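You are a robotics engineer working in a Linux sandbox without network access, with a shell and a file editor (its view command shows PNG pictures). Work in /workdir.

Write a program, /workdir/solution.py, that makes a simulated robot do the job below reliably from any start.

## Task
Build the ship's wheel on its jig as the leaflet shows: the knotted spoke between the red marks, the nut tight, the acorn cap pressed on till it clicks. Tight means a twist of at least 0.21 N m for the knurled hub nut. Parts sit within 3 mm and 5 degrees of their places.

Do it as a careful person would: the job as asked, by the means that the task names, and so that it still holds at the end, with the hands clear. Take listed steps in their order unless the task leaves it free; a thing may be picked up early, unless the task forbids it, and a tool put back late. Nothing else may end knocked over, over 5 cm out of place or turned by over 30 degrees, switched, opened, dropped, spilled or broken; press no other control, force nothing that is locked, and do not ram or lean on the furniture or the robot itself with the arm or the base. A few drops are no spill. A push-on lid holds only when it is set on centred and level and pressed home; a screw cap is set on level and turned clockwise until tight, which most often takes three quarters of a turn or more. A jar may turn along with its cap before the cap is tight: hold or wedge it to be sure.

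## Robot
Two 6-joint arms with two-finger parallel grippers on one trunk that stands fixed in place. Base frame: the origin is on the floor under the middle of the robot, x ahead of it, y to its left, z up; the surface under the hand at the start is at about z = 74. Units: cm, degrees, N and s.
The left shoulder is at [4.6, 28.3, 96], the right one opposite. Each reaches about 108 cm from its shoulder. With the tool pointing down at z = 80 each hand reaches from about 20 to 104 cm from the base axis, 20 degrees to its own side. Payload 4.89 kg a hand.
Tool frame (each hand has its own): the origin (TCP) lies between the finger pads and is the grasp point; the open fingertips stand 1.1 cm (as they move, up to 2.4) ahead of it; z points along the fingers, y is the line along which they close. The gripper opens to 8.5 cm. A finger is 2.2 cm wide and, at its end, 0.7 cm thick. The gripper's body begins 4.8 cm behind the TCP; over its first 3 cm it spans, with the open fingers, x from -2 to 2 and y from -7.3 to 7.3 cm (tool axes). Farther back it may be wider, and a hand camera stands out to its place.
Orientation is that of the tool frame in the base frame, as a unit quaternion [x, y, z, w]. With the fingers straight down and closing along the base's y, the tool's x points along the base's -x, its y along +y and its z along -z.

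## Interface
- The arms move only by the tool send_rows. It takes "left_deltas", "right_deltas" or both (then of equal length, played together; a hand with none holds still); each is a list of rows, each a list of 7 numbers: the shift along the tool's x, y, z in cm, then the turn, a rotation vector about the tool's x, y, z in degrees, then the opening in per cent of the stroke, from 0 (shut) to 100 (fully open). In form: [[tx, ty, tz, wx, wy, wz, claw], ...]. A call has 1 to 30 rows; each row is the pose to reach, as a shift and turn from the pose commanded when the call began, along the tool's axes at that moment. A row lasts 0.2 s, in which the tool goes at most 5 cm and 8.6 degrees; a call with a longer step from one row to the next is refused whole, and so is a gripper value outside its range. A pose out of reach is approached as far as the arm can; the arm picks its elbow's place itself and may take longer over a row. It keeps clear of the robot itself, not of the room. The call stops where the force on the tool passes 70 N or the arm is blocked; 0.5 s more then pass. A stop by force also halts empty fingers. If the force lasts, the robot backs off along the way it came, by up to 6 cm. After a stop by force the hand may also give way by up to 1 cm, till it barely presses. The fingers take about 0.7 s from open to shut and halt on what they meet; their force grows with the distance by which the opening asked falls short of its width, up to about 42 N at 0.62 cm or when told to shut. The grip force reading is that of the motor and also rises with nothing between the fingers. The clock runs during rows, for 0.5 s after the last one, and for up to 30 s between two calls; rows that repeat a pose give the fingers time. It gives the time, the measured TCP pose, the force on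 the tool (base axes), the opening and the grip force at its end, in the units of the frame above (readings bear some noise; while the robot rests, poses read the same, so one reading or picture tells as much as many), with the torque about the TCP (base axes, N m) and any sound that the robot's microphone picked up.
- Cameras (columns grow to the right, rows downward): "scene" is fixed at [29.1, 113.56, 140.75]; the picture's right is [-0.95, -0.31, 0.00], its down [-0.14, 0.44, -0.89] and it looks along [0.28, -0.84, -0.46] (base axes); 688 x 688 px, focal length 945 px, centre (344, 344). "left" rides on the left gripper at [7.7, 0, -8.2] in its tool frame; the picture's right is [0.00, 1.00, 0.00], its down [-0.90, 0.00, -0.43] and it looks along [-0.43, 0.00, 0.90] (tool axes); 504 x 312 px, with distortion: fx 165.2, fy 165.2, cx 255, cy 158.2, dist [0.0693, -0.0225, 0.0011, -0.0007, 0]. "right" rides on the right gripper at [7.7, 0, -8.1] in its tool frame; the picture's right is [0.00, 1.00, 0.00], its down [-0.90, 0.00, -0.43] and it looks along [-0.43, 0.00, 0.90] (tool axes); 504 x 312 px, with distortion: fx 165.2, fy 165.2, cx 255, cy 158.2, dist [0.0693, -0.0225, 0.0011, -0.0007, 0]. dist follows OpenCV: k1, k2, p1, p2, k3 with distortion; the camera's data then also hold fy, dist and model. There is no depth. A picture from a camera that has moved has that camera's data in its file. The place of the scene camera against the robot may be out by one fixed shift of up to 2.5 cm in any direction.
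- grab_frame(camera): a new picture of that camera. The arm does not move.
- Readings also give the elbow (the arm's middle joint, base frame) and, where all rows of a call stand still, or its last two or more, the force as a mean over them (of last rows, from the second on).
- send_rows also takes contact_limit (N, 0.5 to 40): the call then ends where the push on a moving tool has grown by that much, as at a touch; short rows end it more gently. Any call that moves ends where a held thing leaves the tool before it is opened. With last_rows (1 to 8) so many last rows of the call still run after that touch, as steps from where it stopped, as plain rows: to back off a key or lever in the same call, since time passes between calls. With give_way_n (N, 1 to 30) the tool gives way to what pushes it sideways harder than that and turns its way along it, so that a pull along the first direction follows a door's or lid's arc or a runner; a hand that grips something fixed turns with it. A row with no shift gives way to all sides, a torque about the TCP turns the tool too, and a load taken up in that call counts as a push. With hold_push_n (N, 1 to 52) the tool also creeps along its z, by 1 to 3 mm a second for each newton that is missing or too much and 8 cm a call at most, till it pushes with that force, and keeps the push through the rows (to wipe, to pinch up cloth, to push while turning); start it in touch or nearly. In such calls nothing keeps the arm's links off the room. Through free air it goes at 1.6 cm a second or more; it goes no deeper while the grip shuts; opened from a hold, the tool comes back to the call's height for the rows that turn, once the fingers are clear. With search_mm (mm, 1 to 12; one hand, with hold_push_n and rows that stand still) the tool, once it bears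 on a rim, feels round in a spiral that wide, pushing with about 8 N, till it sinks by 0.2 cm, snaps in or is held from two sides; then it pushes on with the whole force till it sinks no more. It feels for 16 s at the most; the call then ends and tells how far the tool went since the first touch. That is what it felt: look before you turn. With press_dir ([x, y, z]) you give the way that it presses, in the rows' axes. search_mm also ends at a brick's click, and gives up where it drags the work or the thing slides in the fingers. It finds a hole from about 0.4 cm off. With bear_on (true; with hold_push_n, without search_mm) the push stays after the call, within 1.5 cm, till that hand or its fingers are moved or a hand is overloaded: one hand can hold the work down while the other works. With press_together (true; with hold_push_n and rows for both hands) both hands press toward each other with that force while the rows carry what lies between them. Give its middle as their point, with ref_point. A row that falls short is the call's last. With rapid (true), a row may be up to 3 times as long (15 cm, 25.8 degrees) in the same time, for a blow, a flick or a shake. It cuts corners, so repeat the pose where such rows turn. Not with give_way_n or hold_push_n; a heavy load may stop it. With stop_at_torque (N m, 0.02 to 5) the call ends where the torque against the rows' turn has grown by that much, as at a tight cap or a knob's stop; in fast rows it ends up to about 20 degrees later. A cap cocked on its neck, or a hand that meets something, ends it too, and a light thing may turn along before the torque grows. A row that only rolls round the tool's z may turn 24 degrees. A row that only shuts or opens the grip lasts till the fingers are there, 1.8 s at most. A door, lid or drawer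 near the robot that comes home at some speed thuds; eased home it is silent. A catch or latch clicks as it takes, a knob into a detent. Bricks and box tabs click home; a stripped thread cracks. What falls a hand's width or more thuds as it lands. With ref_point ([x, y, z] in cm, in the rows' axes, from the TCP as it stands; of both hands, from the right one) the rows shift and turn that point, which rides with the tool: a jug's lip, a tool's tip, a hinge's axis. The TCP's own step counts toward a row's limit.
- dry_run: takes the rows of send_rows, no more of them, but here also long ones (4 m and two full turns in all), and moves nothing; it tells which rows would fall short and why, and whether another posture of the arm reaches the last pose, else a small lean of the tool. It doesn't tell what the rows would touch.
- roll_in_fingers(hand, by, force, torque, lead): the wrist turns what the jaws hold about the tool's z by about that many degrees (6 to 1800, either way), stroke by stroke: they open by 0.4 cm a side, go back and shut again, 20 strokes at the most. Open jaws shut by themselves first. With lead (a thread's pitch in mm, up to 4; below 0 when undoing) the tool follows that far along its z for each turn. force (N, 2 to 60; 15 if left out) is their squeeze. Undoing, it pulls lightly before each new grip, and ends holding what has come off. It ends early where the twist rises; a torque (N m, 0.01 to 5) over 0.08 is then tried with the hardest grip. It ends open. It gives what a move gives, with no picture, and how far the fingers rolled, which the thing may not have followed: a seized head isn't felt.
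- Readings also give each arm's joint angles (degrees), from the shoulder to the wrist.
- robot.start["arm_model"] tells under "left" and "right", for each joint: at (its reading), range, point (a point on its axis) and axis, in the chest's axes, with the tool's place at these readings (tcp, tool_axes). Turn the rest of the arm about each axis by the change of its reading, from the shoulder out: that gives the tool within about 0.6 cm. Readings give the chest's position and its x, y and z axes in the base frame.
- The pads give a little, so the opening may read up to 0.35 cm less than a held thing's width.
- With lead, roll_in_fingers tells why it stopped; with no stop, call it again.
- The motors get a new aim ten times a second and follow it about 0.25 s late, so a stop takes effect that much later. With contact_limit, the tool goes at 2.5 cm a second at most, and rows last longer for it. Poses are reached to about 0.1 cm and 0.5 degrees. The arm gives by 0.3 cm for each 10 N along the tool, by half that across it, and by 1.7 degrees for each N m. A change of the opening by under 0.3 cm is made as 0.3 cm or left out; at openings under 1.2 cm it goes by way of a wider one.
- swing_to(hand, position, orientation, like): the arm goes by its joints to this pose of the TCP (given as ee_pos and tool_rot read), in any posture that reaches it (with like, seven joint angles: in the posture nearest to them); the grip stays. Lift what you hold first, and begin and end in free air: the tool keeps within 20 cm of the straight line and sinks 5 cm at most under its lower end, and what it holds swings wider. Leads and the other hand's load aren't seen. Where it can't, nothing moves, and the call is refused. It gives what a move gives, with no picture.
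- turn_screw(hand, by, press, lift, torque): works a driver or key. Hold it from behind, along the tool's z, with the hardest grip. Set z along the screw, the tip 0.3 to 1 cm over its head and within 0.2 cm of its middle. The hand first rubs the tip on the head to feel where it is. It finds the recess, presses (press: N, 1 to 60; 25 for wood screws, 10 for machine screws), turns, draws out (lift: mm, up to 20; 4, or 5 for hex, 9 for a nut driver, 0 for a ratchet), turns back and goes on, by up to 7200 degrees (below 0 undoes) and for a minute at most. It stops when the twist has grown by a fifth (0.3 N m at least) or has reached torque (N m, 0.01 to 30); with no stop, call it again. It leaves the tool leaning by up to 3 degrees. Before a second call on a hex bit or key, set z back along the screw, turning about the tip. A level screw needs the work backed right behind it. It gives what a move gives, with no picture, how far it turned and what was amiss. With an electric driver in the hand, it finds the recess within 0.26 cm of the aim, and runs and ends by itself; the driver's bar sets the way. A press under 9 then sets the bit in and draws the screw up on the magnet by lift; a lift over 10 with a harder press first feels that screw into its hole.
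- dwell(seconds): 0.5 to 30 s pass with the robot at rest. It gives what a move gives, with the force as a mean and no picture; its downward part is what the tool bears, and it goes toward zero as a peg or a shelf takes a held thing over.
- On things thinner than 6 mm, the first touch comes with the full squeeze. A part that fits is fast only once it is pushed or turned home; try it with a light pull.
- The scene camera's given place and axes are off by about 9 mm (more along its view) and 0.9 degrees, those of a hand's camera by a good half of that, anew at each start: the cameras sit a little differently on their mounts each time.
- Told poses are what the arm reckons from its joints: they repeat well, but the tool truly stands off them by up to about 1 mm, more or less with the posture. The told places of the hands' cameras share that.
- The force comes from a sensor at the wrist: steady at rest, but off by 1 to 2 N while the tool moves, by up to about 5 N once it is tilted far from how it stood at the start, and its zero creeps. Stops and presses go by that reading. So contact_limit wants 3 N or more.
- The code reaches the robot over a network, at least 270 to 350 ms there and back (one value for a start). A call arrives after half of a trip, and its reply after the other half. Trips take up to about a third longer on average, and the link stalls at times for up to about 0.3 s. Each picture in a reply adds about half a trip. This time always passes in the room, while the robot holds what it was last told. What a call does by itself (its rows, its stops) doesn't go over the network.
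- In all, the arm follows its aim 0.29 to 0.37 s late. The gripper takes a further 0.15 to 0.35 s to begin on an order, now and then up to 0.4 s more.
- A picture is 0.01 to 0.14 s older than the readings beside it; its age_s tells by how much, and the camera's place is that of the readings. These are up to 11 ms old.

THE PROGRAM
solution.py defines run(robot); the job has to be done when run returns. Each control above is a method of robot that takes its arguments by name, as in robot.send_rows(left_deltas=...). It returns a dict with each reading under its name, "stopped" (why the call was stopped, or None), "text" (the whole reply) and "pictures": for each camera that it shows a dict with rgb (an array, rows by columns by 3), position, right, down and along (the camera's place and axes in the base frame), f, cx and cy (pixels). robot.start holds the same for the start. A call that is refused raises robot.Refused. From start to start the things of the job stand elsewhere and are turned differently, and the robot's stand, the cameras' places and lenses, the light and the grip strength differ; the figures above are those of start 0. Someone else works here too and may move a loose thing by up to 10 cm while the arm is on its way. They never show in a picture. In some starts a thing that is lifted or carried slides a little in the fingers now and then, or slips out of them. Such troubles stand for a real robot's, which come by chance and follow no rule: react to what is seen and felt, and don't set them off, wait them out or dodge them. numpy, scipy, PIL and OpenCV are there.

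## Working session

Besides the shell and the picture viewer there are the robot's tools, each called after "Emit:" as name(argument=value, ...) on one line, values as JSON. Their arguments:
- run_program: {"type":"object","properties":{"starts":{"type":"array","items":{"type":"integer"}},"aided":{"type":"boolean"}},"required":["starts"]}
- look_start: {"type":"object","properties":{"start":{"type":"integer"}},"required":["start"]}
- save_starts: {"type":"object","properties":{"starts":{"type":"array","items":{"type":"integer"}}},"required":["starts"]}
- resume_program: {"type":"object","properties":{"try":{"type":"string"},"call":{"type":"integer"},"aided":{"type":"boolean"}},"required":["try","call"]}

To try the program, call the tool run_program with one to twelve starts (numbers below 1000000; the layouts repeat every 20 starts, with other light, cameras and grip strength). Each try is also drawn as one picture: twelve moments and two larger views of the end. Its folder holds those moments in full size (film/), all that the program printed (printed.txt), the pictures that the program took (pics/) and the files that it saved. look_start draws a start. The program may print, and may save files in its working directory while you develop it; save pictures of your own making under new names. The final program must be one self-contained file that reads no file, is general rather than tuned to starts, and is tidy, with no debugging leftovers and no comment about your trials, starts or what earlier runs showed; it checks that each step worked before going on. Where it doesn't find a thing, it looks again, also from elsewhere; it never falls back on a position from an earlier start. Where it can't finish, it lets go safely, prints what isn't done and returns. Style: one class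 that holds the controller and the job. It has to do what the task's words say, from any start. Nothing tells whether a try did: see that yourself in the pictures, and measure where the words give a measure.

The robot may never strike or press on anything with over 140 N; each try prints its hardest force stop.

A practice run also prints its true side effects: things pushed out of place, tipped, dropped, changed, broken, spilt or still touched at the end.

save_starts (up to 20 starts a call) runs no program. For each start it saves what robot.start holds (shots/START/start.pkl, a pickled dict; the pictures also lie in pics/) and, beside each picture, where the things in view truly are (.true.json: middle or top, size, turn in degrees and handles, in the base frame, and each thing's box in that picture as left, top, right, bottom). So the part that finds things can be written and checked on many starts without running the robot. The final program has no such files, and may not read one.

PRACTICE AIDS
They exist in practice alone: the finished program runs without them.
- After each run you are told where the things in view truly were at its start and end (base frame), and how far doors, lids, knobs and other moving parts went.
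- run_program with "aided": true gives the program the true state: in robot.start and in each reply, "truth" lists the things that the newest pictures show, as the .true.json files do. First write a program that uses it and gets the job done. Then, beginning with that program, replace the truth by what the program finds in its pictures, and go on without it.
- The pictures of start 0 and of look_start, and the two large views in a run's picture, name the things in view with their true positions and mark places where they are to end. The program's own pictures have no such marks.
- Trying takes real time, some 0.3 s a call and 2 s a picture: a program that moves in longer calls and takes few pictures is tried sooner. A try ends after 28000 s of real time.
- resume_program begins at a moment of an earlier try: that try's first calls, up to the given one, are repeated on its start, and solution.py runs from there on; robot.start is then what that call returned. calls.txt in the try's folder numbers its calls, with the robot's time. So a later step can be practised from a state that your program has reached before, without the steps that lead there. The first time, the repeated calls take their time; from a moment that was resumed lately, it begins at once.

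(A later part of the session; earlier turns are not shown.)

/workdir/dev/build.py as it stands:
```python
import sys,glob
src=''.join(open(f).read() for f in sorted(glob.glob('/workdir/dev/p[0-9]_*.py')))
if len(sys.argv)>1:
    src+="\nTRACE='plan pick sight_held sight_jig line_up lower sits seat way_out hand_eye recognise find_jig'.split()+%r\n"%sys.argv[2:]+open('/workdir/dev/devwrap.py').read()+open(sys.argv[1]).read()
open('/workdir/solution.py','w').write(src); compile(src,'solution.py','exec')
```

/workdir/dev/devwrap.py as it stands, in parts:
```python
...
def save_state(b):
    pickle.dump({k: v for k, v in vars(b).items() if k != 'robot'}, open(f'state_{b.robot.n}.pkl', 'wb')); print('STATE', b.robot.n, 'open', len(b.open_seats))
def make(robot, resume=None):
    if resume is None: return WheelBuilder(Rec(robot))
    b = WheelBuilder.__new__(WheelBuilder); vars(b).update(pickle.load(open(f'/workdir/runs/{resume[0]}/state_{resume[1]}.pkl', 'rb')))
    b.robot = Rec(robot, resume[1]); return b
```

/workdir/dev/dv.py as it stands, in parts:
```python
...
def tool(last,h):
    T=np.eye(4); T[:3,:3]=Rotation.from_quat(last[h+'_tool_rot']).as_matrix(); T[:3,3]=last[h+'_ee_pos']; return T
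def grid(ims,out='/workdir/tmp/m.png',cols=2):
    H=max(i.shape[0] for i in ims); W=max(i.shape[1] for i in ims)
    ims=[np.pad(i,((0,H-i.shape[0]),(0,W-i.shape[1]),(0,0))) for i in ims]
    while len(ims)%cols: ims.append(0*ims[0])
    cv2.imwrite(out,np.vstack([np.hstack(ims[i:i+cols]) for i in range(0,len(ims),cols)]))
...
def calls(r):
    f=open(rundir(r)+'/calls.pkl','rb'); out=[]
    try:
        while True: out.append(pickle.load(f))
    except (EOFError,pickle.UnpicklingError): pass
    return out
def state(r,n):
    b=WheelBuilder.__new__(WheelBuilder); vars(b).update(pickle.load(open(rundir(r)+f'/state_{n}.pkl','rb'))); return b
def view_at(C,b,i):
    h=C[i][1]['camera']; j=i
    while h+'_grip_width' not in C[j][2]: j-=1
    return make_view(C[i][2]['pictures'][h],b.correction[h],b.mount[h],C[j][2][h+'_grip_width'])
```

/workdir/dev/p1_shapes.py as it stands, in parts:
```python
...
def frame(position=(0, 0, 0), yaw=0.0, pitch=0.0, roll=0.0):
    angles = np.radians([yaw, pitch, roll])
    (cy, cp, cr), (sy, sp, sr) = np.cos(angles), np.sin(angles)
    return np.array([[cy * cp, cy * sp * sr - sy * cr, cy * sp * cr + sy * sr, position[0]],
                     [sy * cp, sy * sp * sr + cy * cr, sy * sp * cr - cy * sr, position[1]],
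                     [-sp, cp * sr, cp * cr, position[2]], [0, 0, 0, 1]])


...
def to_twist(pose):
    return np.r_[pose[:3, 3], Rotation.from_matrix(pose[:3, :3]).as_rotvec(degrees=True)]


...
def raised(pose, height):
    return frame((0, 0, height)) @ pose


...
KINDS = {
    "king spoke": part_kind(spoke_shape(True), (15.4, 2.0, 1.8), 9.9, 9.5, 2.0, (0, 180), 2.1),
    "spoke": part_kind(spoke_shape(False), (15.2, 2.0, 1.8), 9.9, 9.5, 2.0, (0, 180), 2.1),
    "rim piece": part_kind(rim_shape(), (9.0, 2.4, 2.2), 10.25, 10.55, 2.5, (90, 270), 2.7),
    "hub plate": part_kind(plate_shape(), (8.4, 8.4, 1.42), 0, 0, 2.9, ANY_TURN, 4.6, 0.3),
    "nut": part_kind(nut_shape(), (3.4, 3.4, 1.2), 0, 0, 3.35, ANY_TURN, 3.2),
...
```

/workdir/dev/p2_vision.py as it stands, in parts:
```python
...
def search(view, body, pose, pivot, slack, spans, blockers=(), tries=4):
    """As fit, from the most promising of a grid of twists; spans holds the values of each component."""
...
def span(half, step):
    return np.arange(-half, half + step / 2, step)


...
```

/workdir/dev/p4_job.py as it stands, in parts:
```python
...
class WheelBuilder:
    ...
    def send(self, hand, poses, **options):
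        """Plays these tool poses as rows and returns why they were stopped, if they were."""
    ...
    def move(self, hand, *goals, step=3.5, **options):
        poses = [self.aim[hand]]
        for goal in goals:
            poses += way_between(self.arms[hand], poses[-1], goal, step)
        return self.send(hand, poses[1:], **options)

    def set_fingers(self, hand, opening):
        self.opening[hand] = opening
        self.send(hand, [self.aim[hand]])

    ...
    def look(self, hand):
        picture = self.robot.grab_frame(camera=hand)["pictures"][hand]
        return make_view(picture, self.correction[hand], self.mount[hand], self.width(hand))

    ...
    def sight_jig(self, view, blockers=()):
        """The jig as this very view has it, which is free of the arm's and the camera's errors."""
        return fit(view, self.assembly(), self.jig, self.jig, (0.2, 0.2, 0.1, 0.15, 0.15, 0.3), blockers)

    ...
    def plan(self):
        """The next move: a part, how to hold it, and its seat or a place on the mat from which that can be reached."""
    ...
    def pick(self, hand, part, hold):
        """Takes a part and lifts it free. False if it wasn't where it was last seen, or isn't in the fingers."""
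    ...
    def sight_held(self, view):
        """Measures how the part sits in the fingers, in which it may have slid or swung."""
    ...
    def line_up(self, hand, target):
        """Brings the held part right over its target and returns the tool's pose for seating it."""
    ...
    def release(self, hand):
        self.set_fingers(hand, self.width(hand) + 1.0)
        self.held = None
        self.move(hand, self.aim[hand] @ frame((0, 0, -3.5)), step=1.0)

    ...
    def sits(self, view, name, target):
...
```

Emit:
resume_program(try="008_start0", call=336, aided=true)

```text
start 0: the program ran to its end; ended at 826 s after 19 calls; force stops 0; side effects: none; picture: runs/009_start0/film.png
truly, at the start (base frame, cm): knotted king spoke middle [58.0, -25.0, 76.1], turned -90.0 degrees; turned wheel spoke middle [55.8, 35.2, 76.1], turned 90.0 degrees; turned wheel spoke middle [60.7, 35.0, 76.1], turned 90.0 degrees; turned wheel spoke middle [65.6, 35.4, 76.1], turned 90.0 degrees; turned wheel spoke middle [70.5, 35.2, 76.1], turned 90.0 degrees; turned wheel spoke middle [75.4, 35.0, 76.1], turned 90.0 degrees; turned wheel spoke middle [80.3, 35.4, 76.1], turned 90.0 degrees; turned wheel spoke middle [85.2, 35.2, 76.1], turned 90.0 degrees; curved rim piece middle [83.7, -16.5, 76.3], turned 0.0 degrees; curved rim piece middle [83.7, -28.5, 76.3], turned 0.0 degrees; curved rim piece middle [77.5, -16.5, 76.3], turned 0.0 degrees; curved rim piece middle [77.5, -28.5, 76.3], turned 0.0 degrees; curved rim piece middle [71.3, -16.5, 76.3], turned 0.0 degrees; curved rim piece middle [71.3, -28.5, 76.3], turned 0.0 degrees; curved rim piece middle [65.1, -16.5, 76.3], turned 0.0 degrees; curved rim piece middle [65.1, -28.5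, 76.3], turned 0.0 degrees
truly, at the end (base frame, cm): knotted king spoke middle [80.4, 5.0, 78.3], turned 0.0 degrees; turned wheel spoke middle [77.4, -2.0, 78.3], turned -45.0 degrees; turned wheel spoke middle [77.5, 11.9, 78.3], turned 45.0 degrees; turned wheel spoke middle [70.5, 14.8, 78.3], turned 90.0 degrees; turned wheel spoke middle [63.5, -2.0, 78.3], turned -135.0 degrees; turned wheel spoke middle [70.5, -5.0, 78.3], turned -90.0 degrees; turned wheel spoke middle [63.5, 12.0, 78.3], turned 135.0 degrees; turned wheel spoke middle [60.6, 5.0, 78.3], turned 180.0 degrees; curved rim piece middle [79.9, 1.0, 78.5], turned -22.0 degrees; curved rim piece middle [66.5, 14.5, 78.5], turned 112.0 degrees; curved rim piece middle [74.4, -4.5, 78.5], turned -67.0 degrees; curved rim piece middle [74.4, 14.5, 78.5], turned 68.0 degrees; curved rim piece middle [66.5, -4.6, 78.5], turned -113.0 degrees; curved rim piece middle [61.0, 1.0, 78.5], turned -157.0 degrees; curved rim piece middle [79.9, 8.9, 78.5], turned 22.0 degrees; curved rim piece middle [60.9, 8.9, 78.5], turned 158.0 degrees
nt angles', 'left_elbow', 'right_ee_pos', 'right_tool_rot', 'right_ft_force', 'right_mean force', 'right_moment', 'right_grip_width', 'right_finger_force', 'right_joint angles', 'right_elbow', 'chest position', 'chest axes', 'fingers rolled', 'strokes', 'truth', 'pictures'])
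[{'name': 'knotted king spoke', 'centre': [80.4, 5.0, 78.3], 'size': [15.4, 2.0, 1.8], 'yaw': 0.0, 'tilt': 0, 'foot_top_z': [77.4, 79.2]}, {'name': 'turned wheel spoke', 'centre': [77.4, -2.0, 78.3], 'size': [15.2, 2.0, 1.8], 'yaw': -45.0, 'tilt': 0, 'foot_top_z': [77.4, 79.2]}, {'name': 'turned wheel spoke', 'centre': [77.5, 11.9, 78.3], 'size': [15.2, 2.0, 1.8], 'yaw': 45.0, 'tilt': 0, 'foot_top_z': [77.4, 79.2]}, {'name': 'turned wheel spoke', 'centre': [70.5, 14.8, 78.3], 'size': [15.2, 2.0, 1.8], 'yaw': 90.0, 'tilt': 0, 'foot_top_z': [77.4, 79.2]}, {'name': 'turned wheel spoke', 'centre': [63.5, -2.0, 78.3], 'size': [15.2, 2.0, 1.8], 'yaw': -135.0, 'tilt': 0, 'foot_top_z': [77.4, 79.2]}, {'name': 'turned wheel spoke', 'centre': [70.5, -5.0, 78.3], 'size': [15.2, 2.0, 1.8], 'yaw': -90.0, 'tilt': 0, 'foot_top_z': [77.4, 79.2]}, {'name': 'turned wheel spoke', 'centre': [63.5, 12.0, 78.3], 'size': [15.2, 2.0, 1.8], 'yaw': 135.0, 'tilt': 0, 'foot_top_z': [77.4, 79.2]}, {'name': 'turned wheel spoke', 'centre': [60.6, 5.0, 78.3], 'size': [15.2, 2.0, 1.8], 'yaw': 180.0, 'tilt': 0, 'foot_top_z': [77.4, 79.2]}, {'name': 'curved rim piece', 'centre': [79.9, 1.0, 78.5], 'size': [3.1, 9.0, 2.2], 'yaw': -22.0, 'tilt': 0, 'foot_top_z': [77.4, 79.6]}, {'name': 'curved rim piece', 'centre': [66.5, 14.5, 78.5], 'size': [3.1, 9.0, 2.2], 'yaw': 112.0, 'tilt': 0, 'foot_top_z': [77.4, 79.6]}, {'name': 'curved rim piece', 'centre': [74.4, -4.5, 78.5], 'size': [3.1, 9.0, 2.2], 'yaw': -67.0, 'tilt': 0, 'foot_top_z': [77.4, 79.6]}, {'name': 'curved rim piece', 'centre': [74.4, 14.5, 78.5], 'size': [3.1, 9.0, 2.2], 'yaw': 68.0, 'tilt': 0, 'foot_top_z': [77.4, 79.6]}, {'name': 'curved rim piece', 'centre': [66.5, -4.6, 78.5], 'size': [3.1, 9.0, 2.2], 'yaw': -113.0, 'tilt': 0, 'foot_top_z': [77.4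, 79.6]}, {'name': 'curved rim piece', 'centre': [61.0, 1.0, 78.5], 'size': [3.1, 9.0, 2.2], 'yaw': -157.0, 'tilt': 0, 'foot_top_z': [77.4, 79.6]}, {'name': 'curved rim piece', 'centre': [79.9, 8.9, 78.5], 'size': [3.1, 9.0, 2.2], 'yaw': 22.0, 'tilt': 0, 'foot_top_z': [77.4, 79.6]}, {'name': 'curved rim piece', 'centre': [60.9, 8.9, 78.5], 'size': [3.1, 9.0, 2.2], 'yaw': 158.0, 'tilt': 0, 'foot_top_z': [77.4, 79.6]}]
```

```bash
cd /workdir; grep -v "^\[{" runs/009*/printed.txt | grep -vE "^(left_|chest|right_elbow|right_joint|right_tool|dict_keys)" | cut -c1-520; cd dev; rm -f ../tmp/m.png; python3 - <<'E'
from dv import *
C=calls(9); b=state(8,336)
ims=[]
for n,c in enumerate(C):
    if c[0]=='grab_frame':
        v=view_at(C,b,n)
        ims.append(cv2.resize(np.clip(v.rgb[100:250,170:340]*1.2,0,255).astype(np.uint8),None,fx=3,fy=3,interpolation=cv2.INTER_CUBIC)[:,:,::-1])
grid(ims,cols=3)
E
```

```text
plan() -> {cost=1.31 hand=right hold={opening=4.35 turn=30 tilt=0 roll=0} spin=0 part={name=nut pose=[58.05 -12.56 75.19 y-0.0 l0.0] match=0.75 count=85} entry=(5, nut, [0.00 0.00 4.00 y-0.0 l0.0]) target=[70.53 4.86 80.60 y-0.2 l0.0]}
  #337 send_rows l n=16  [51.84, 42.01, 103.79] F [0.4, -0.1, 0.1] M [0.02, 0.05, 0.02] w 3.92 0.1 q7 -17.0 t 742.7  
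  #338 send_rows r n=10  [57.91, -12.49, 81.18] F [0.5, 0.6, 0.0] M [-0.1, 0.04, -0.01] w 4.32 0.1 q7 -13.1 t 745.7  
  #339 grab_frame
  #340 send_rows r n=1  [57.97, -12.51, 79.22] F [0.5, 0.5, -0.2] M [-0.1, 0.07, 0.0] w 4.32 0.1 q7 -13.2 t 747.5  
  #341 send_rows r n=4 {'contact_limit': 8} [57.96, -12.52, 77.68] F [1.1, 0.6, 0.6] M [-0.09, 0.13, 0.01] w 4.32 0.1 q7 -13.2 t 749.2  
  #342 send_rows r n=1  [57.96, -12.52, 77.69] F [1.2, 0.5, 0.8] M [-0.08, 0.14, 0.0] w 3.17 41.8 q7 -13.2 t 751.6  
way_out() -> [0. 0. 0.]
  #343 send_rows r n=5  [57.99, -12.49, 80.69] F [0.7, 0.5, -0.7] M [-0.08, 0.08, -0.01] w 3.17 41.8 q7 -13.2 t 753.6  
pick(right) -> True 20s
  #344 send_rows r n=2  [57.96, -12.5, 86.52] F [1.2, 0.9, -1.1] M [-0.16, 0.15, -0.01] w 3.17 42.0 q7 -13.2 t 755.1  
  #345 send_rows r n=15  [70.41, 4.97, 86.27] F [0.3, 0.5, -0.4] M [-0.1, 0.03, 0.02] w 3.17 41.7 q7 -3.4 t 759.0  
  #346 grab_frame
sight_held() -> {pose=[70.56 4.99 83.66 y-0.0 l0.6] match=0.91 count=64}
sight_jig() -> {pose=[70.53 4.84 76.61 y-0.3 l0.1] match=0.69 count=1223}
  #347 send_rows r n=1  [70.45, 4.84, 86.37] F [0.4, 0.6, -0.8] M [-0.11, 0.04, 0.0] w 3.17 42.1 q7 -3.5 t 761.2  
line_up(right) -> [70.39 4.84 83.24 y29.6 l0.6] 9s
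STATE 347 open 2
  #348 send_rows r n=21 {'contact_limit': 6} [70.42, 4.84, 83.86] F [1.3, 1.1, 0.1] M [-0.13, 0.11, 0.01] w 3.13 41.9 q7 -3.5 t 765.6 stopped in row 18 (right hand): the force on the tool changed by as mu 
height 0.6176610880255993
  #349 grab_frame
STATE 349 open 2
  #350 roll_in_f r n=0 {'by': 180, 'lead': 1.25, 'torque': 0.28} [70.53, 4.92, 83.78] F [0.7, 0.8, 0.0] M [-0.12, 0.08, 0.0] w 4.72 0.0 q7 -3.0 t 784.8  ['fingers rolled: 180.0', 'strokes: 3']
clock: 784.8
right_ee_pos: [70.53, 4.92, 83.78]
right_ft_force: [0.7, 0.8, 0.0]
right_mean force: [0.55, 0.62, -0.05]
right_moment: [-0.12, 0.08, 0.0]
right_grip_width: 4.72
right_finger_force: 0.0
fingers rolled: 180.0
strokes: 3
height 0.537661088025601
  #351 grab_frame
  #352 roll_in_f r n=0 {'by': 180, 'lead': 1.25, 'torque': 0.28} [70.54, 4.93, 83.77] F [1.1, 0.5, -0.4] M [-0.07, 0.14, -0.02] w 4.72 0.1 q7 -3.0 t 804.9  ['fingers rolled: 180.0', 'strokes: 3']
clock: 804.9
right_ee_pos: [70.54, 4.93, 83.77]
right_ft_force: [1.1, 0.5, -0.4]
right_mean force: [0.86, 0.35, -0.3]
right_moment: [-0.07, 0.14, -0.02]
right_grip_width: 4.72
right_finger_force: 0.1
fingers rolled: 180.0
strokes: 3
height 0.5276610880255959
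  #353 grab_frame
  #354 roll_in_f r n=0 {'by': 180, 'lead': 1.25, 'torque': 0.28} [70.56, 4.95, 83.74] F [0.0, 0.6, -0.3] M [-0.11, -0.01, 0.01] w 4.72 0.1 q7 -3.2 t 825.0  ['fingers rolled: 180.0', 'strokes: 3']
clock: 825.0
right_ee_pos: [70.56, 4.95, 83.74]
right_ft_force: [0.0, 0.6, -0.3]
right_mean force: [0.57, 0.33, -0.3]
right_moment: [-0.11, -0.01, 0.01]
right_grip_width: 4.72
right_finger_force: 0.1
fingers rolled: 180.0
strokes: 3
height 0.4976610880255947
  #355 grab_frame
```

View /workdir/tmp/m.png

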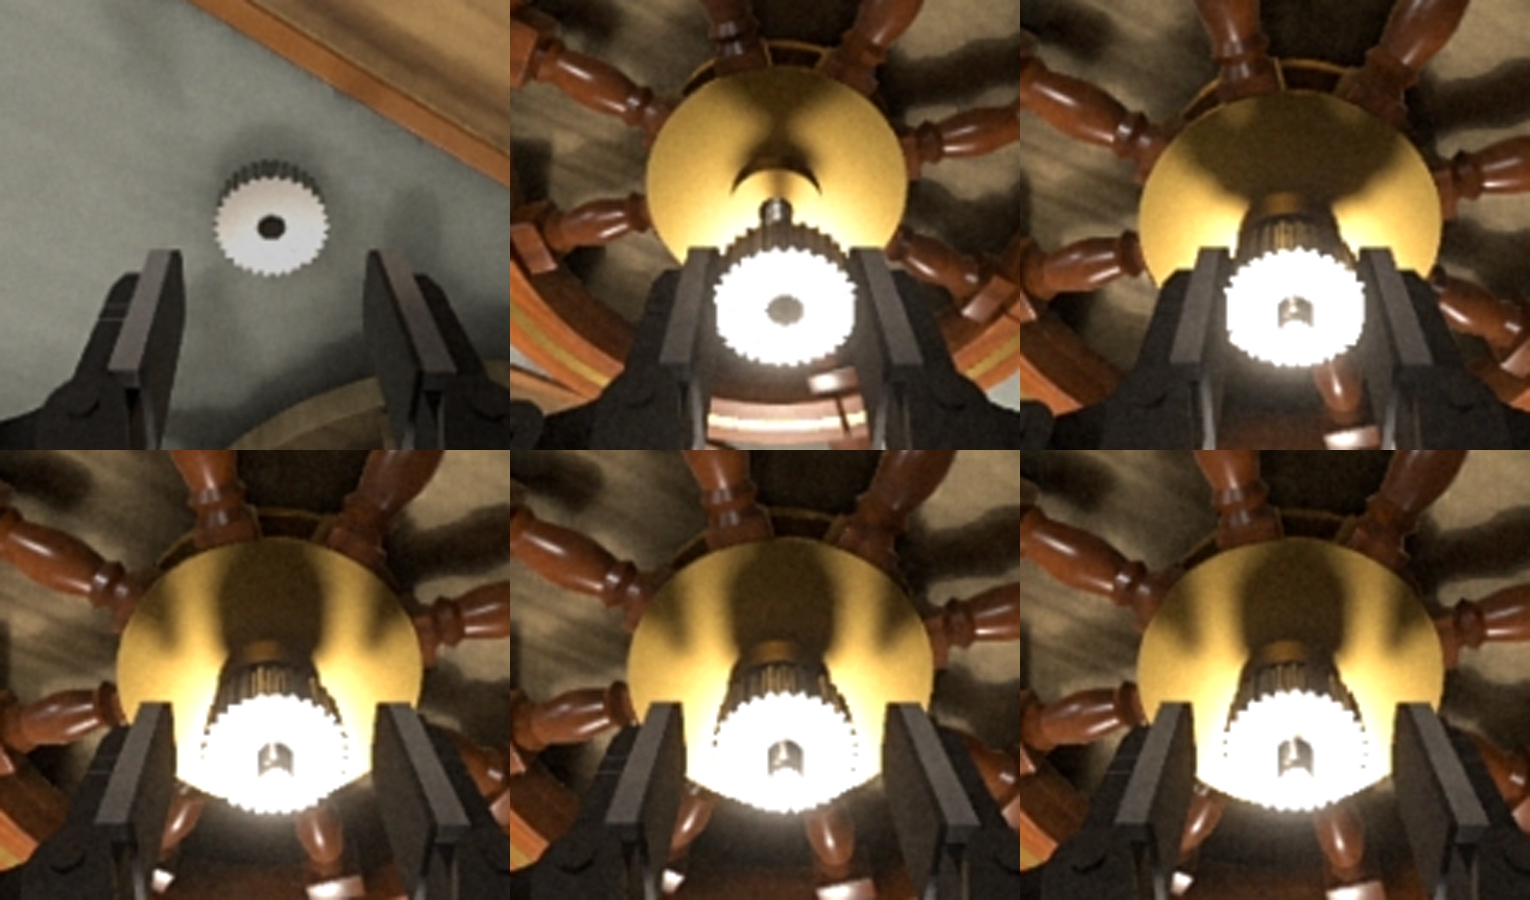

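```bash
cd /workdir/dev; python3 - <<'E'
from dv import *
C=calls(9); b=state(9,349)
for n,c in enumerate(C):
    if c[0]=='grab_frame' and n>11:
        v=view_at(C,b,n)
        jig=b.sight_jig(v).pose
        P=jig@frame((0,0,4.4))
        f=search(v,KINDS['nut'].shape,P,P,(.02,.02,1,.1,.1,1e-3),([0],[0],span(.6,.1),[0],[0],[0]))
        print(n,to_twist(inv(jig)@f.pose)[:3],f.match,f.count, jig[:3,3])
E
cat > e6.py <<'E'
def run(robot):
    b = make(robot, ('009_start0',349)); b.robot.n=355; h=b.h; goal=b.goal; b.reading=robot.start; b.held=None
    for i in range(4):
        r=b.robot.roll_in_fingers(hand=h,by=360,lead=1.5,torque=0.28)
        b.reading=r
        print([l for l in r['text'].split('\n') if not l.startswith(('left','right','chest'))]); print('height',b.tool(h)[2,3]-goal[2,3])
        v=b.look(h)
        jig=b.sight_jig(v).pose
        P=jig@frame((0,0,4.4))
        f=search(v,KINDS['nut'].shape,P,P,(.02,.02,1,.1,.1,1e-3),([0],[0],span(.6,.1),[0],[0],[0]))
        print(to_twist(inv(jig)@f.pose)[:3],f.match,f.count)
        b.aim[h]=b.tool(h); save_state(b)
        if r['stopped']: break
E
python3 build.py e6.py
```

```text
13 [-0.    0.01  4.71] 0.7618966698646545 62 [70.52  4.8  76.59]
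15 [-0.    0.01  4.66] 0.7049164175987244 82 [70.49  4.83 76.59]
17 [-0.01  0.02  4.61] 0.6689282655715942 82 [70.51  4.82 76.57]
19 [-0.    0.02  4.55] 0.6219512224197388 82 [70.51  4.83 76.58]
```

Emit:
resume_program(try="009_start0", call=355)

```text
start 0: the program ran to its end; ended at 956 s after 8 calls; force stops 0; side effects: none; picture: runs/010_start0/film.png
truly, at the start (base frame, cm): knotted king spoke middle [58.0, -25.0, 76.1], turned -90.0 degrees; turned wheel spoke middle [55.8, 35.2, 76.1], turned 90.0 degrees; turned wheel spoke middle [60.7, 35.0, 76.1], turned 90.0 degrees; turned wheel spoke middle [65.6, 35.4, 76.1], turned 90.0 degrees; turned wheel spoke middle [70.5, 35.2, 76.1], turned 90.0 degrees; turned wheel spoke middle [75.4, 35.0, 76.1], turned 90.0 degrees; turned wheel spoke middle [80.3, 35.4, 76.1], turned 90.0 degrees; turned wheel spoke middle [85.2, 35.2, 76.1], turned 90.0 degrees; curved rim piece middle [83.7, -16.5, 76.3], turned 0.0 degrees; curved rim piece middle [83.7, -28.5, 76.3], turned 0.0 degrees; curved rim piece middle [77.5, -16.5, 76.3], turned 0.0 degrees; curved rim piece middle [77.5, -28.5, 76.3], turned 0.0 degrees; curved rim piece middle [71.3, -16.5, 76.3], turned 0.0 degrees; curved rim piece middle [71.3, -28.5, 76.3], turned 0.0 degrees; curved rim piece middle [65.1, -16.5, 76.3], turned 0.0 degrees; curved rim piece middle [65.1, -28.5, 76.3], turned 0.0 degrees
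truly, at the end (base frame, cm): knotted king spoke middle [80.4, 5.0, 78.3], turned 0.0 degrees; turned wheel spoke middle [77.4, -2.0, 78.3], turned -45.0 degrees; turned wheel spoke middle [77.5, 11.9, 78.3], turned 45.0 degrees; turned wheel spoke middle [70.5, 14.8, 78.3], turned 90.0 degrees; turned wheel spoke middle [63.5, -2.0, 78.3], turned -135.0 degrees; turned wheel spoke middle [70.5, -5.0, 78.3], turned -90.0 degrees; turned wheel spoke middle [63.5, 12.0, 78.3], turned 135.0 degrees; turned wheel spoke middle [60.6, 5.0, 78.3], turned 180.0 degrees; curved rim piece middle [79.9, 1.0, 78.5], turned -22.0 degrees; curved rim piece middle [66.5, 14.5, 78.5], turned 112.0 degrees; curved rim piece middle [74.4, -4.5, 78.5], turned -67.0 degrees; curved rim piece middle [74.4, 14.5, 78.5], turned 68.0 degrees; curved rim piece middle [66.5, -4.6, 78.5], turned -113.0 degrees; curved rim piece middle [61.0, 1.0, 78.5], turned -157.0 degrees; curved rim piece middle [79.9, 8.9, 78.5], turned 22.0 degrees; curved rim piece middle [60.9, 8.9, 78.5], turned 158.0 degrees
  #356 roll_in_f r n=0 {'by': 360, 'lead': 1.5, 'torque': 0.28} [70.52, 4.94, 83.59] F [0.7, 0.1, -0.1] M [-0.02, 0.08, -0.02] w 4.72 0.2 q7 -3.3 t 856.7  ['fingers rolled: 360.0', 'strokes: 4']
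['clock: 856.7', 'fingers rolled: 360.0', 'strokes: 4']
height 0.34766108802560325
  #357 grab_frame
sight_jig() -> {pose=[70.50 4.81 76.58 y-0.3 l0.0] match=0.61 count=1129}
[-0.01  0.01  4.44] 0.5647709369659424 82
STATE 357 open 2
  #358 roll_in_f r n=0 {'by': 360, 'lead': 1.5, 'torque': 0.28} [70.51, 4.96, 83.5] F [0.1, 0.3, -0.1] M [-0.05, 0.0, -0.01] w 4.72 0.0 q7 -3.0 t 889.3  ['fingers rolled: 360.0', 'strokes: 4']
['clock: 889.3', 'fingers rolled: 360.0', 'strokes: 4']
height 0.25766108802559984
  #359 grab_frame
sight_jig() -> {pose=[70.51 4.81 76.57 y-0.3 l0.0] match=0.61 count=1122}
[-0.01  0.01  4.34] 0.5010449290275574 82
STATE 359 open 2
  #360 roll_in_f r n=0 {'by': 360, 'lead': 1.5, 'torque': 0.28} [70.54, 4.98, 83.45] F [0.4, 0.2, 0.1] M [-0.04, 0.04, 0.0] w 4.72 0.1 q7 -3.1 t 922.1  ['fingers rolled: 360.0', 'strokes: 4']
['clock: 922.1', 'fingers rolled: 360.0', 'strokes: 4']
height 0.20766108802560268
  #361 grab_frame
sight_jig() -> {pose=[70.49 4.80 76.59 y-0.3 l0.0] match=0.62 count=1120}
[-0.01  0.02  4.22] 0.5287870168685913 82
STATE 361 open 2
  #362 roll_in_f r n=0 {'by': 360, 'lead': 1.5, 'torque': 0.28} [70.53, 5.0, 83.31] F [0.8, 0.2, -0.2] M [-0.04, 0.08, 0.0] w 4.72 0.1 q7 -3.0 t 955.5  ['fingers rolled: 360.0', 'strokes: 4']
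['clock: 955.5', 'fingers rolled: 360.0', 'strokes: 4']
height 0.06766108802560211
  #363 grab_frame
sight_jig() -> {pose=[70.49 4.81 76.59 y-0.3 l0.0] match=0.61 count=1112}
[-0.01  0.02  4.07] 0.49403661489486694 82
STATE 363 open 2
```

```bash
cd /workdir/dev; cat > e7.py <<'E'
def run(robot):
    b = make(robot, ('010_start0',363)); h=b.h; goal=b.goal; b.reading=robot.start; b.held=None
    for i in range(3):
        r=b.robot.roll_in_fingers(hand=h,by=720,lead=1.25,torque=0.28)
        b.reading=r
        print([l for l in r['text'].split('\n') if not l.startswith(('left','right','chest'))], r['stopped']); print('height',b.tool(h)[2,3]-goal[2,3])
        v=b.look(h)
        jig=b.sight_jig(v).pose
        P=jig@frame((0,0,4.4))
        f=search(v,KINDS['nut'].shape,P,P,(.02,.02,1,.1,.1,1e-3),([0],[0],span(.6,.1),[0],[0],[0]))
        print(to_twist(inv(jig)@f.pose)[:3],f.match,f.count)
        b.aim[h]=b.tool(h); save_state(b)
        if r['stopped'] or r['fingers rolled']<700: break
    b.set_fingers(h,0)
    b.robot.dwell(seconds=0.5)
    here=b.aim[h]
    b.send(h,[here@frame(yaw=a) for a in np.arange(1,21)*0.6],stop_at_torque=0.25)
    print(to_twist(inv(here)@b.tool(h)))
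    b.robot.dwell(seconds=0.5)
    b.set_fingers(h,4.5)
    save_state(b)
E
python3 build.py e7.py
```

```text
(no output)
```

Emit:
resume_program(try="010_start0", call=363)

```text
start 0: the program ran to its end; ended at 993 s after 7 calls; force stops 0; side effects: none; picture: runs/011_start0/film.png
truly, at the start (base frame, cm): knotted king spoke middle [58.0, -25.0, 76.1], turned -90.0 degrees; turned wheel spoke middle [55.8, 35.2, 76.1], turned 90.0 degrees; turned wheel spoke middle [60.7, 35.0, 76.1], turned 90.0 degrees; turned wheel spoke middle [65.6, 35.4, 76.1], turned 90.0 degrees; turned wheel spoke middle [70.5, 35.2, 76.1], turned 90.0 degrees; turned wheel spoke middle [75.4, 35.0, 76.1], turned 90.0 degrees; turned wheel spoke middle [80.3, 35.4, 76.1], turned 90.0 degrees; turned wheel spoke middle [85.2, 35.2, 76.1], turned 90.0 degrees; curved rim piece middle [83.7, -16.5, 76.3], turned 0.0 degrees; curved rim piece middle [83.7, -28.5, 76.3], turned 0.0 degrees; curved rim piece middle [77.5, -16.5, 76.3], turned 0.0 degrees; curved rim piece middle [77.5, -28.5, 76.3], turned 0.0 degrees; curved rim piece middle [71.3, -16.5, 76.3], turned 0.0 degrees; curved rim piece middle [71.3, -28.5, 76.3], turned 0.0 degrees; curved rim piece middle [65.1, -16.5, 76.3], turned 0.0 degrees; curved rim piece middle [65.1, -28.5, 76.3], turned 0.0 degrees
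truly, at the end (base frame, cm): knotted king spoke middle [80.4, 5.0, 78.3], turned 0.0 degrees; turned wheel spoke middle [77.4, -2.0, 78.3], turned -45.0 degrees; turned wheel spoke middle [77.5, 11.9, 78.3], turned 45.0 degrees; turned wheel spoke middle [70.5, 14.8, 78.3], turned 90.0 degrees; turned wheel spoke middle [63.5, -2.0, 78.3], turned -135.0 degrees; turned wheel spoke middle [70.5, -5.0, 78.3], turned -90.0 degrees; turned wheel spoke middle [63.5, 12.0, 78.3], turned 135.0 degrees; turned wheel spoke middle [60.6, 4.9, 78.3], turned 180.0 degrees; curved rim piece middle [79.9, 1.0, 78.5], turned -22.0 degrees; curved rim piece middle [66.5, 14.5, 78.5], turned 112.0 degrees; curved rim piece middle [74.4, -4.5, 78.5], turned -67.0 degrees; curved rim piece middle [74.4, 14.5, 78.5], turned 68.0 degrees; curved rim piece middle [66.5, -4.6, 78.5], turned -113.0 degrees; curved rim piece middle [61.0, 1.0, 78.5], turned -157.0 degrees; curved rim piece middle [79.9, 8.9, 78.5], turned 22.0 degrees; curved rim piece middle [60.9, 8.9, 78.5], turned 158.0 degrees
  #364 roll_in_f r n=0 {'by': 720, 'lead': 1.25, 'torque': 0.28} [70.56, 4.97, 83.26] F [0.5, 0.2, -0.1] M [-0.04, 0.04, 0.0] w 4.72 0.1 q7 -41.6 t 983.9 the twist at the wrist rose to the torque asked for ['fingers rolled: 197.0', 'strokes: 4']
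['clock: 983.9', 'fingers rolled: 197.0', 'strokes: 4', 'stopped: the twist at the wrist rose to the torque asked for'] the twist at the wrist rose to the torque asked for
height 0.017661088025604954
  #365 grab_frame
sight_jig() -> {pose=[70.52 4.80 76.58 y-0.3 l0.0] match=0.59 count=1122}
[-0.02  0.02  3.96] 0.5158411860466003 82
STATE 365 open 2
  #366 send_rows r n=1  [70.56, 4.97, 83.27] F [0.1, 0.2, -0.2] M [-0.05, -0.23, -0.03] w 3.1 41.9 q7 -41.5 t 987.4  
  #367 dwell r n=0 {'seconds': 0.5} [70.56, 4.97, 83.27] F [-0.2, 0.1, 0.0] M [-0.02, -0.15, -0.05] w 3.1 41.3 q7 -41.5 t 988.8  
  #368 send_rows r n=20 {'stop_at_torque': 0.25} [70.56, 4.98, 83.27] F [0.6, 0.2, -0.2] M [0.11, -0.11, -0.11] w 3.1 41.8 q7 -41.2 t 990.2 stopped in row 3 (right hand): the torque grew by the amount asked; th 
[-0.01  0.   -0.01 -0.01  0.    0.41]
  #369 dwell r n=0 {'seconds': 0.5} [70.56, 4.98, 83.27] F [-0.4, 0.1, 0.3] M [-0.01, -0.2, -0.12] w 3.1 41.5 q7 -41.3 t 991.5  
  #370 send_rows r n=1  [70.56, 4.98, 83.27] F [0.4, 0.2, -0.3] M [-0.04, 0.03, -0.01] w 4.54 0.1 q7 -41.3 t 993.2  
STATE 370 open 2
```

```bash
cd /workdir/dev; cat > e8.py <<'E'
def run(robot):
    b = make(robot, ('011_start0',370)); h=b.h; b.reading=robot.start; b.held=None
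    b.move(h, raised(b.aim[h],4), step=1.0)
    print(b.sits(b.look(h),'nut',b.m.target))
    b.open_seats=b.open_seats[1:]
    m=b.plan(); h=m.hand
    b.pick(h,m.part,m.hold)
    goal=b.line_up(h,m.target); b.goal=goal; b.h=h; b.m=m
    save_state(b)
    b.move(h, raised(goal,-0.3), step=0.16, contact_limit=4)
    print('height',b.tool(h)[2,3]-goal[2,3])
    b.look(h)
    save_state(b)
    for f in (8,15,22,30,38,46):
        b.send(h,[b.aim[h]]*10,hold_push_n=f)
        print([l for l in b.reading['text'].split('\n') if not l.startswith(('left','right','chest'))], b.reading[h+'_mean force'] if h+'_mean force' in b.reading else '')
        print('height',b.tool(h)[2,3]-goal[2,3])
        b.sight_held(b.look(h))
        if 'click' in b.reading['text']: print(list(b.reading)); break
    b.release(h)
    print(b.sits(b.look(h),'cap',m.target))
    save_state(b)
E
python3 build.py e8.py
```

```text
(no output)
```

Emit:
resume_program(try="011_start0", call=370)

```text
start 0: the program ran to its end; ended at 1048 s after 30 calls; force stops 0; side effects: none; picture: runs/012_start0/film.png
truly, at the start (base frame, cm): knotted king spoke middle [58.0, -25.0, 76.1], turned -90.0 degrees; turned wheel spoke middle [55.8, 35.2, 76.1], turned 90.0 degrees; turned wheel spoke middle [60.7, 35.0, 76.1], turned 90.0 degrees; turned wheel spoke middle [65.6, 35.4, 76.1], turned 90.0 degrees; turned wheel spoke middle [70.5, 35.2, 76.1], turned 90.0 degrees; turned wheel spoke middle [75.4, 35.0, 76.1], turned 90.0 degrees; turned wheel spoke middle [80.3, 35.4, 76.1], turned 90.0 degrees; turned wheel spoke middle [85.2, 35.2, 76.1], turned 90.0 degrees; curved rim piece middle [83.7, -16.5, 76.3], turned 0.0 degrees; curved rim piece middle [83.7, -28.5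, 76.3], turned 0.0 degrees; curved rim piece middle [77.5, -16.5, 76.3], turned 0.0 degrees; curved rim piece middle [77.5, -28.5, 76.3], turned 0.0 degrees; curved rim piece middle [71.3, -16.5, 76.3], turned 0.0 degrees; curved rim piece middle [71.3, -28.5, 76.3], turned 0.0 degrees; curved rim piece middle [65.1, -16.5, 76.3], turned 0.0 degrees; curved rim piece middle [65.1, -28.5, 76.3], turned 0.0 degrees
truly, at the end (base frame, cm): knotted king spoke middle [80.4, 4.9, 78.3], turned 0.0 degrees; turned wheel spoke middle [77.5, -2.0, 78.3], turned -45.0 degrees; turned wheel spoke middle [77.5, 11.9, 78.3], turned 45.0 degrees; turned wheel spoke middle [70.5, 14.8, 78.3], turned 90.0 degrees; turned wheel spoke middle [63.5, -2.1, 78.3], turned -135.0 degrees; turned wheel spoke middle [70.5, -5.0, 78.3], turned -90.0 degrees; turned wheel spoke middle [63.5, 11.9, 78.3], turned 135.0 degrees; turned wheel spoke middle [60.6, 4.9, 78.3], turned 180.0 degrees; curved rim piece middle [80.0, 1.0, 78.5], turned -22.0 degrees; curved rim piece middle [66.6, 14.5, 78.5], turned 112.0 degrees; curved rim piece middle [74.5, -4.6, 78.5], turned -67.0 degrees; curved rim piece middle [74.4, 14.5, 78.5], turned 68.0 degrees; curved rim piece middle [66.6, -4.6, 78.5], turned -113.0 degrees; curved rim piece middle [61.0, 1.0, 78.5], turned -157.0 degrees; curved rim piece middle [80.0, 8.9, 78.5], turned 22.0 degrees; curved rim piece middle [61.0, 8.9, 78.5], turned 158.0 degrees
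4} [70.43, 5.08, 85.51] F [-0.3, -0.5, 0.0] M [0.09, -0.03, 0.05] w 1.76 42.1 q7 -10.5 t 1021.4 stopped in row 7 (left hand): the force on the tool changed by as much 
height 1.315030807911512
  #385 grab_frame
STATE 385 open 1
  #386 send_rows l n=10 {'hold_push_n': 8} [70.43, 5.08, 85.47] F [-2.6, 0.4, 7.6] M [0.1, 0.06, 0.06] w 1.76 41.7 q7 -10.5 t 1024.9  
['clock: 1024.9'] [-2.91, 0.32, 7.33]
height 1.2750308079115058
  #387 grab_frame
sight_held() -> {pose=[70.52 4.95 82.99 y-60.3 l0.7] match=0.72 count=28}
  #388 send_rows l n=10 {'hold_push_n': 15} [70.34, 5.1, 84.54] F [-7.2, 1.3, 12.3] M [0.04, 0.09, 0.02] w 1.76 41.7 q7 -10.6 t 1028.5  ['heard: snap']
['clock: 1028.5', 'heard: snap'] [-6.62, 1.13, 10.11]
height 0.3450308079115132
  #389 grab_frame
sight_held() -> {pose=[70.41 5.01 82.03 y-60.4 l0.3] match=0.49 count=28}
  #390 send_rows l n=10 {'hold_push_n': 22} [70.36, 5.09, 84.49] F [-9.1, 2.4, 22.3] M [0.02, 0.12, 0.01] w 1.76 41.7 q7 -10.4 t 1032.0  
['clock: 1032.0'] [-8.78, 2.3, 20.88]
height 0.2950308079115018
  #391 grab_frame
sight_held() -> {pose=[70.49 4.95 81.94 y-60.1 l0.2] match=0.49 count=28}
  #392 send_rows l n=10 {'hold_push_n': 30} [70.47, 5.04, 84.16] F [-6.9, 1.0, 29.8] M [0.1, 0.22, 0.03] w 1.76 41.6 q7 -10.3 t 1035.6  
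['clock: 1035.6'] [-7.34, 1.28, 27.42]
height -0.03496919208849647
  #393 grab_frame
sight_held() -> {pose=[70.78 4.81 81.66 y-60.1 l0.1] match=0.50 count=28}
  #394 send_rows l n=10 {'hold_push_n': 38} [70.48, 5.03, 84.16] F [-8.6, 1.7, 37.8] M [0.14, 0.35, 0.05] w 1.73 41.7 q7 -10.3 t 1039.1  
['clock: 1039.1'] [-8.59, 1.81, 37.05]
height -0.03496919208849647
  #395 grab_frame
sight_held() -> {pose=[70.79 4.81 81.66 y-60.1 l0.1] match=0.53 count=28}
  #396 send_rows l n=10 {'hold_push_n': 46} [70.49, 5.03, 84.16] F [-10.7, 2.7, 45.6] M [0.17, 0.39, 0.06] w 1.73 41.8 q7 -10.3 t 1042.7  
['clock: 1042.7'] [-10.48, 2.75, 44.89]
height -0.03496919208849647
  #397 grab_frame
sight_held() -> {pose=[70.80 4.80 81.65 y-60.1 l0.2] match=0.49 count=28}
  #398 send_rows l n=1  [70.56, 5.04, 84.16] F [-0.5, -0.6, 0.3] M [0.07, -0.05, 0.04] w 2.66 0.2 q7 -10.3 t 1045.8  
  #399 send_rows l n=4  [70.44, 5.1, 85.36] F [0.2, -0.4, -0.4] M [0.06, 0.03, 0.03] w 2.66 0.0 q7 -10.3 t 1047.7  
  #400 grab_frame
sight_jig() -> {pose=[70.59 4.92 76.49 y-0.1 l0.1] match=0.68 count=1200}
   sits 0.6290403604507446 0.6586328744888306 0.1385182419013794 0.09980812191494692 0.12643521631032684
sits(cap) -> True
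True
STATE 400 open 1
```

```bash
cd /workdir; head -24 runs/012*/printed.txt | cut -c1-250; cd dev; rm -f ../tmp/m.png; python3 - <<'E'
from dv import *
C=calls(12); b=state(12,400)
ims=[]
for n,c in enumerate(C):
    if c[0]=='grab_frame' and n+370 in (372,375,382,385,389,393,397,400,383,381,376):
        v=view_at(C,b,n)
        im=cv2.resize(np.clip(v.rgb[100:240,190:320]*1.2,0,255).astype(np.uint8),None,fx=3,fy=3,interpolation=cv2.INTER_CUBIC)[:,:,::-1].copy()
        cv2.putText(im,str(n+370),(5,20),0,0.7,(0,255,0),2); ims.append(im)
grid(ims,cols=4)
print(C[388-370][2]['text']); print(C[388-370][2].keys())
E
```

```text
  #371 send_rows r n=4  [70.53, 4.97, 87.28] F [0.6, 0.4, -0.1] M [-0.05, 0.06, -0.02] w 4.54 0.2 q7 -41.3 t 995.0  
  #372 grab_frame
sight_jig() -> {pose=[70.52 4.83 76.60 y-0.2 l0.0] match=0.69 count=1315}
   sits 0.6721034049987793 0.7693700194358826 0.02577216903444384 -0.28456864097962864 -0.22932393411616658
sits(nut) -> True
True
plan() -> {cost=1.79 hand=left hold={opening=2.80 turn=30 tilt=0 roll=0} spin=-300 part={name=cap pose=[83.00 21.50 75.20 y-0.0 l0.0] match=1.00 count=38} entry=(6, cap, [0.00 0.00 5.20 y-0.0 l0.0]) target=[70.53 4.86 81.80 y-60.2 l0.0]}
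  #373 send_rows r n=17  [52.16, -42.1, 103.94] F [0.5, 0.7, -0.2] M [-0.1, 0.06, -0.02] w 4.54 0.1 q7 -17.4 t 1000.7  
  #374 send_rows l n=11  [82.89, 21.54, 81.05] F [-0.6, 0.2, -0.5] M [-0.04, -0.08, 0.03] w 2.84 0.1 q7 35.1 t 1004.1  
  #375 grab_frame
  #376 send_rows l n=1  [82.83, 21.42, 80.02] F [-0.2, -0.3, 0.4] M [0.03, -0.02, 0.04] w 2.84 0.1 q7 35.1 t 1005.9  
  #377 send_rows l n=6 {'contact_limit': 8} [82.85, 21.4, 77.67] F [0.2, -0.2, 0.3] M [0.01, 0.03, 0.05] w 2.84 0.0 q7 35.6 t 1008.0  
  #378 send_rows l n=1  [82.86, 21.4, 77.69] F [0.2, -0.2, 0.4] M [0.0, 0.02, 0.05] w 1.76 41.6 q7 35.6 t 1009.6  
way_out() -> [0. 0. 0.]
  #379 send_rows l n=5  [82.87, 21.4, 80.65] F [0.0, 0.0, -0.5] M [-0.01, 0.01, 0.03] w 1.76 41.8 q7 35.6 t 1011.6  
pick(left) -> True 19s
  #380 send_rows l n=2  [82.85, 21.42, 86.5] F [0.3, -0.1, -0.6] M [0.01, 0.05, 0.05] w 1.76 42.2 q7 35.6 t 1013.0  
  #381 send_rows l n=14  [70.47, 4.96, 86.23] F [0.1, 0.0, 0.0] M [-0.01, 0.02, 0.04] w 1.76 41.8 q7 -10.4 t 1016.8  
  #382 grab_frame
sight_held() -> {pose=[70.62 4.83 83.72 y-60.3 l0.2] match=0.69 count=28}
sight_jig() -> {pose=[70.55 4.92 76.50 y-0.1 l0.1] match=0.69 count=1222}
  #383 send_rows l n=1  [70.43, 5.08, 86.22] F [0.0, 0.0, -0.1] M [-0.01, 0.01, 0.03] w 1.76 42.1 q7 -10.5 t 1019.1  
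line_up(left) -> [70.48 5.08 84.19 y-29.7 l0.1] 10s
STATE 383 open 1
clock: 1028.5
left_ee_pos: [70.34, 5.1, 84.54]
left_tool_rot: [0.259, 0.966, 0.001, 0.0]
left_ft_force: [-7.2, 1.3, 12.3]
left_mean force: [-6.62, 1.13, 10.11]
left_moment: [0.04, 0.09, 0.02]
left_grip_width: 1.76
left_finger_force: 41.7
left_joint angles: [19.4, 42.3, 0.0, 76.3, 118.5, 90.1, -10.6]
left_elbow: [32.71, 31.8, 127.51]
right_ee_pos: [52.11, -42.08, 103.97]
right_tool_rot: [-0.003, 1.0, 0.003, 0.002]
right_ft_force: [0.5, 0.5, -0.3]
right_mean force: [0.77, 0.62, -0.01]
right_moment: [-0.08, 0.05, -0.01]
right_grip_width: 4.54
right_finger_force: 0.1
right_joint angles: [-17.1, -5.1, 0.0, 110.1, 105.1, 89.7, -17.4]
right_elbow: [2.61, -40.21, 138.3]
left joints allow a turn about the tool's z of: [160.0, -180.0]
chest position: [-0.03, -0.01, 95.99]
chest axes: [[1.0, 0.0, 0.0005], [0.0, 1.0, 0.0], [-0.0005, 0.0, 1.0]]
heard: snap
dict_keys(['stopped', 'text', 'clock', 'left_ee_pos', 'left_tool_rot', 'left_ft_force', 'left_mean force', 'left_moment', 'left_grip_width', 'left_finger_force', 'left_joint angles', 'left_elbow', 'right_ee_pos', 'right_tool_rot', 'right_ft_force', 'right_mean force', 'right_moment', 'right_grip_width', 'right_finger_force', 'right_joint angles', 'right_elbow', "left joints allow a turn about the tool's z of", 'chest position', 'chest axes', 'heard', 'pictures'])
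```

View /workdir/tmp/m.png

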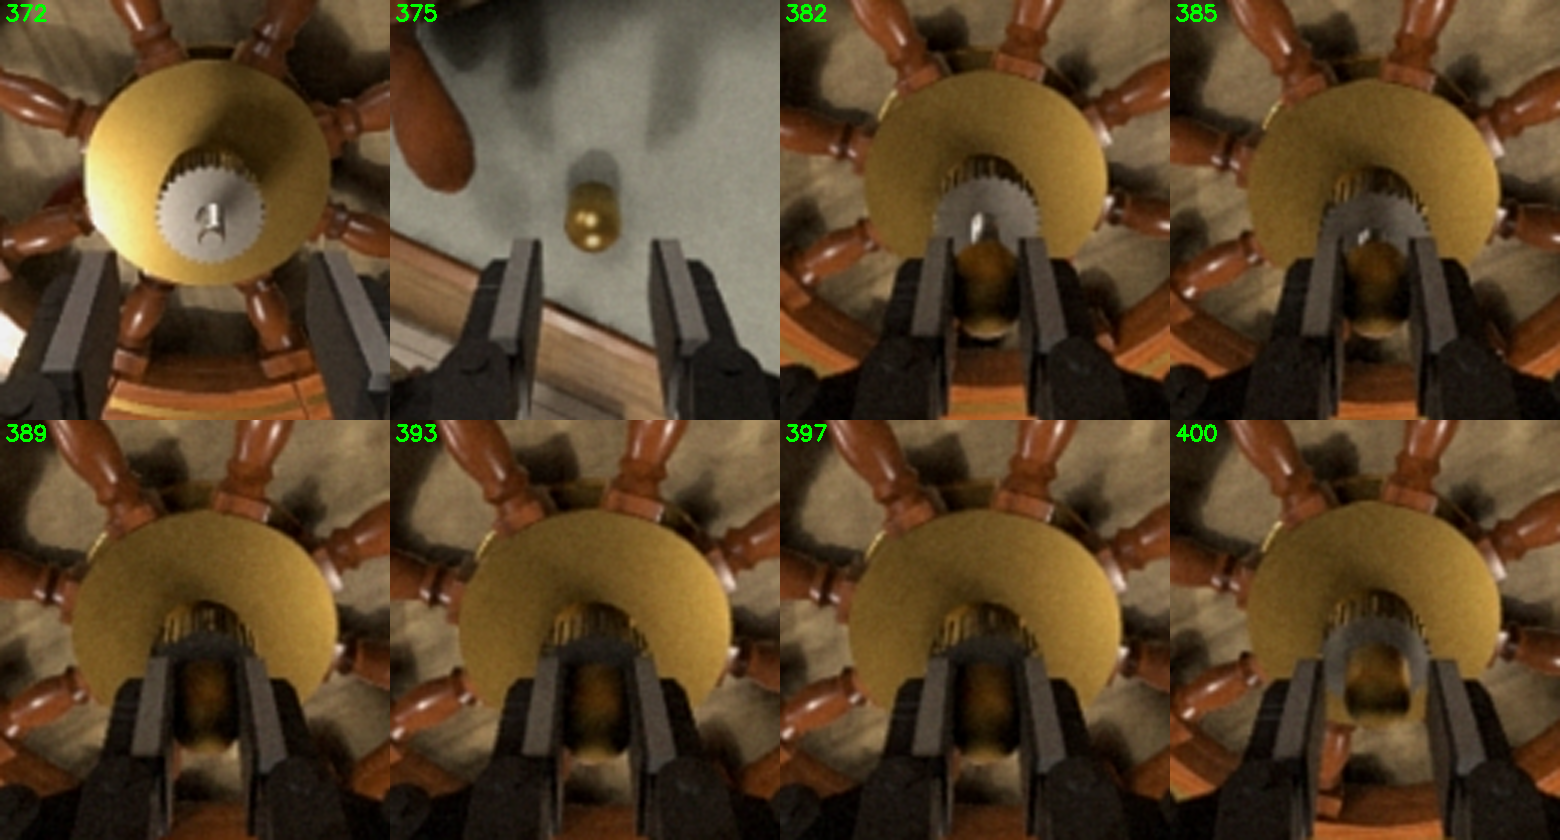

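```bash
cd /workdir/dev; cat > e9.py <<'E'
def run(robot):
    b = make(robot, ('011_start0',365)); h=b.h; b.reading=robot.start; b.held=None
    def undo():
        b.aim[h]=b.tool(h); b.set_fingers(h,0); z=b.reading[h+'_moment'][2]; T=b.tool(h); out=[]
        for i in range(9):
            r=robot.send_rows(**{h+'_deltas':[[0,0,0,0,0,-0.5,0]]}); b.reading=r
            out.append((round(to_twist(inv(T)@b.tool(h))[5],1), r[h+'_moment'][2]))
        print('undo',z,out)
    undo()
    for t in (0.35,0.6,1.0):
        r=b.robot.roll_in_fingers(hand=h,by=360,lead=1.25,torque=t); b.reading=r
        undo()
E
python3 build.py e9.py; ls ../shots | tr '\n' ' '
```

```text
0 1 10 11 12 13 14 15 16 17 18 19 2 3 4 5 6 7 8 9 
```

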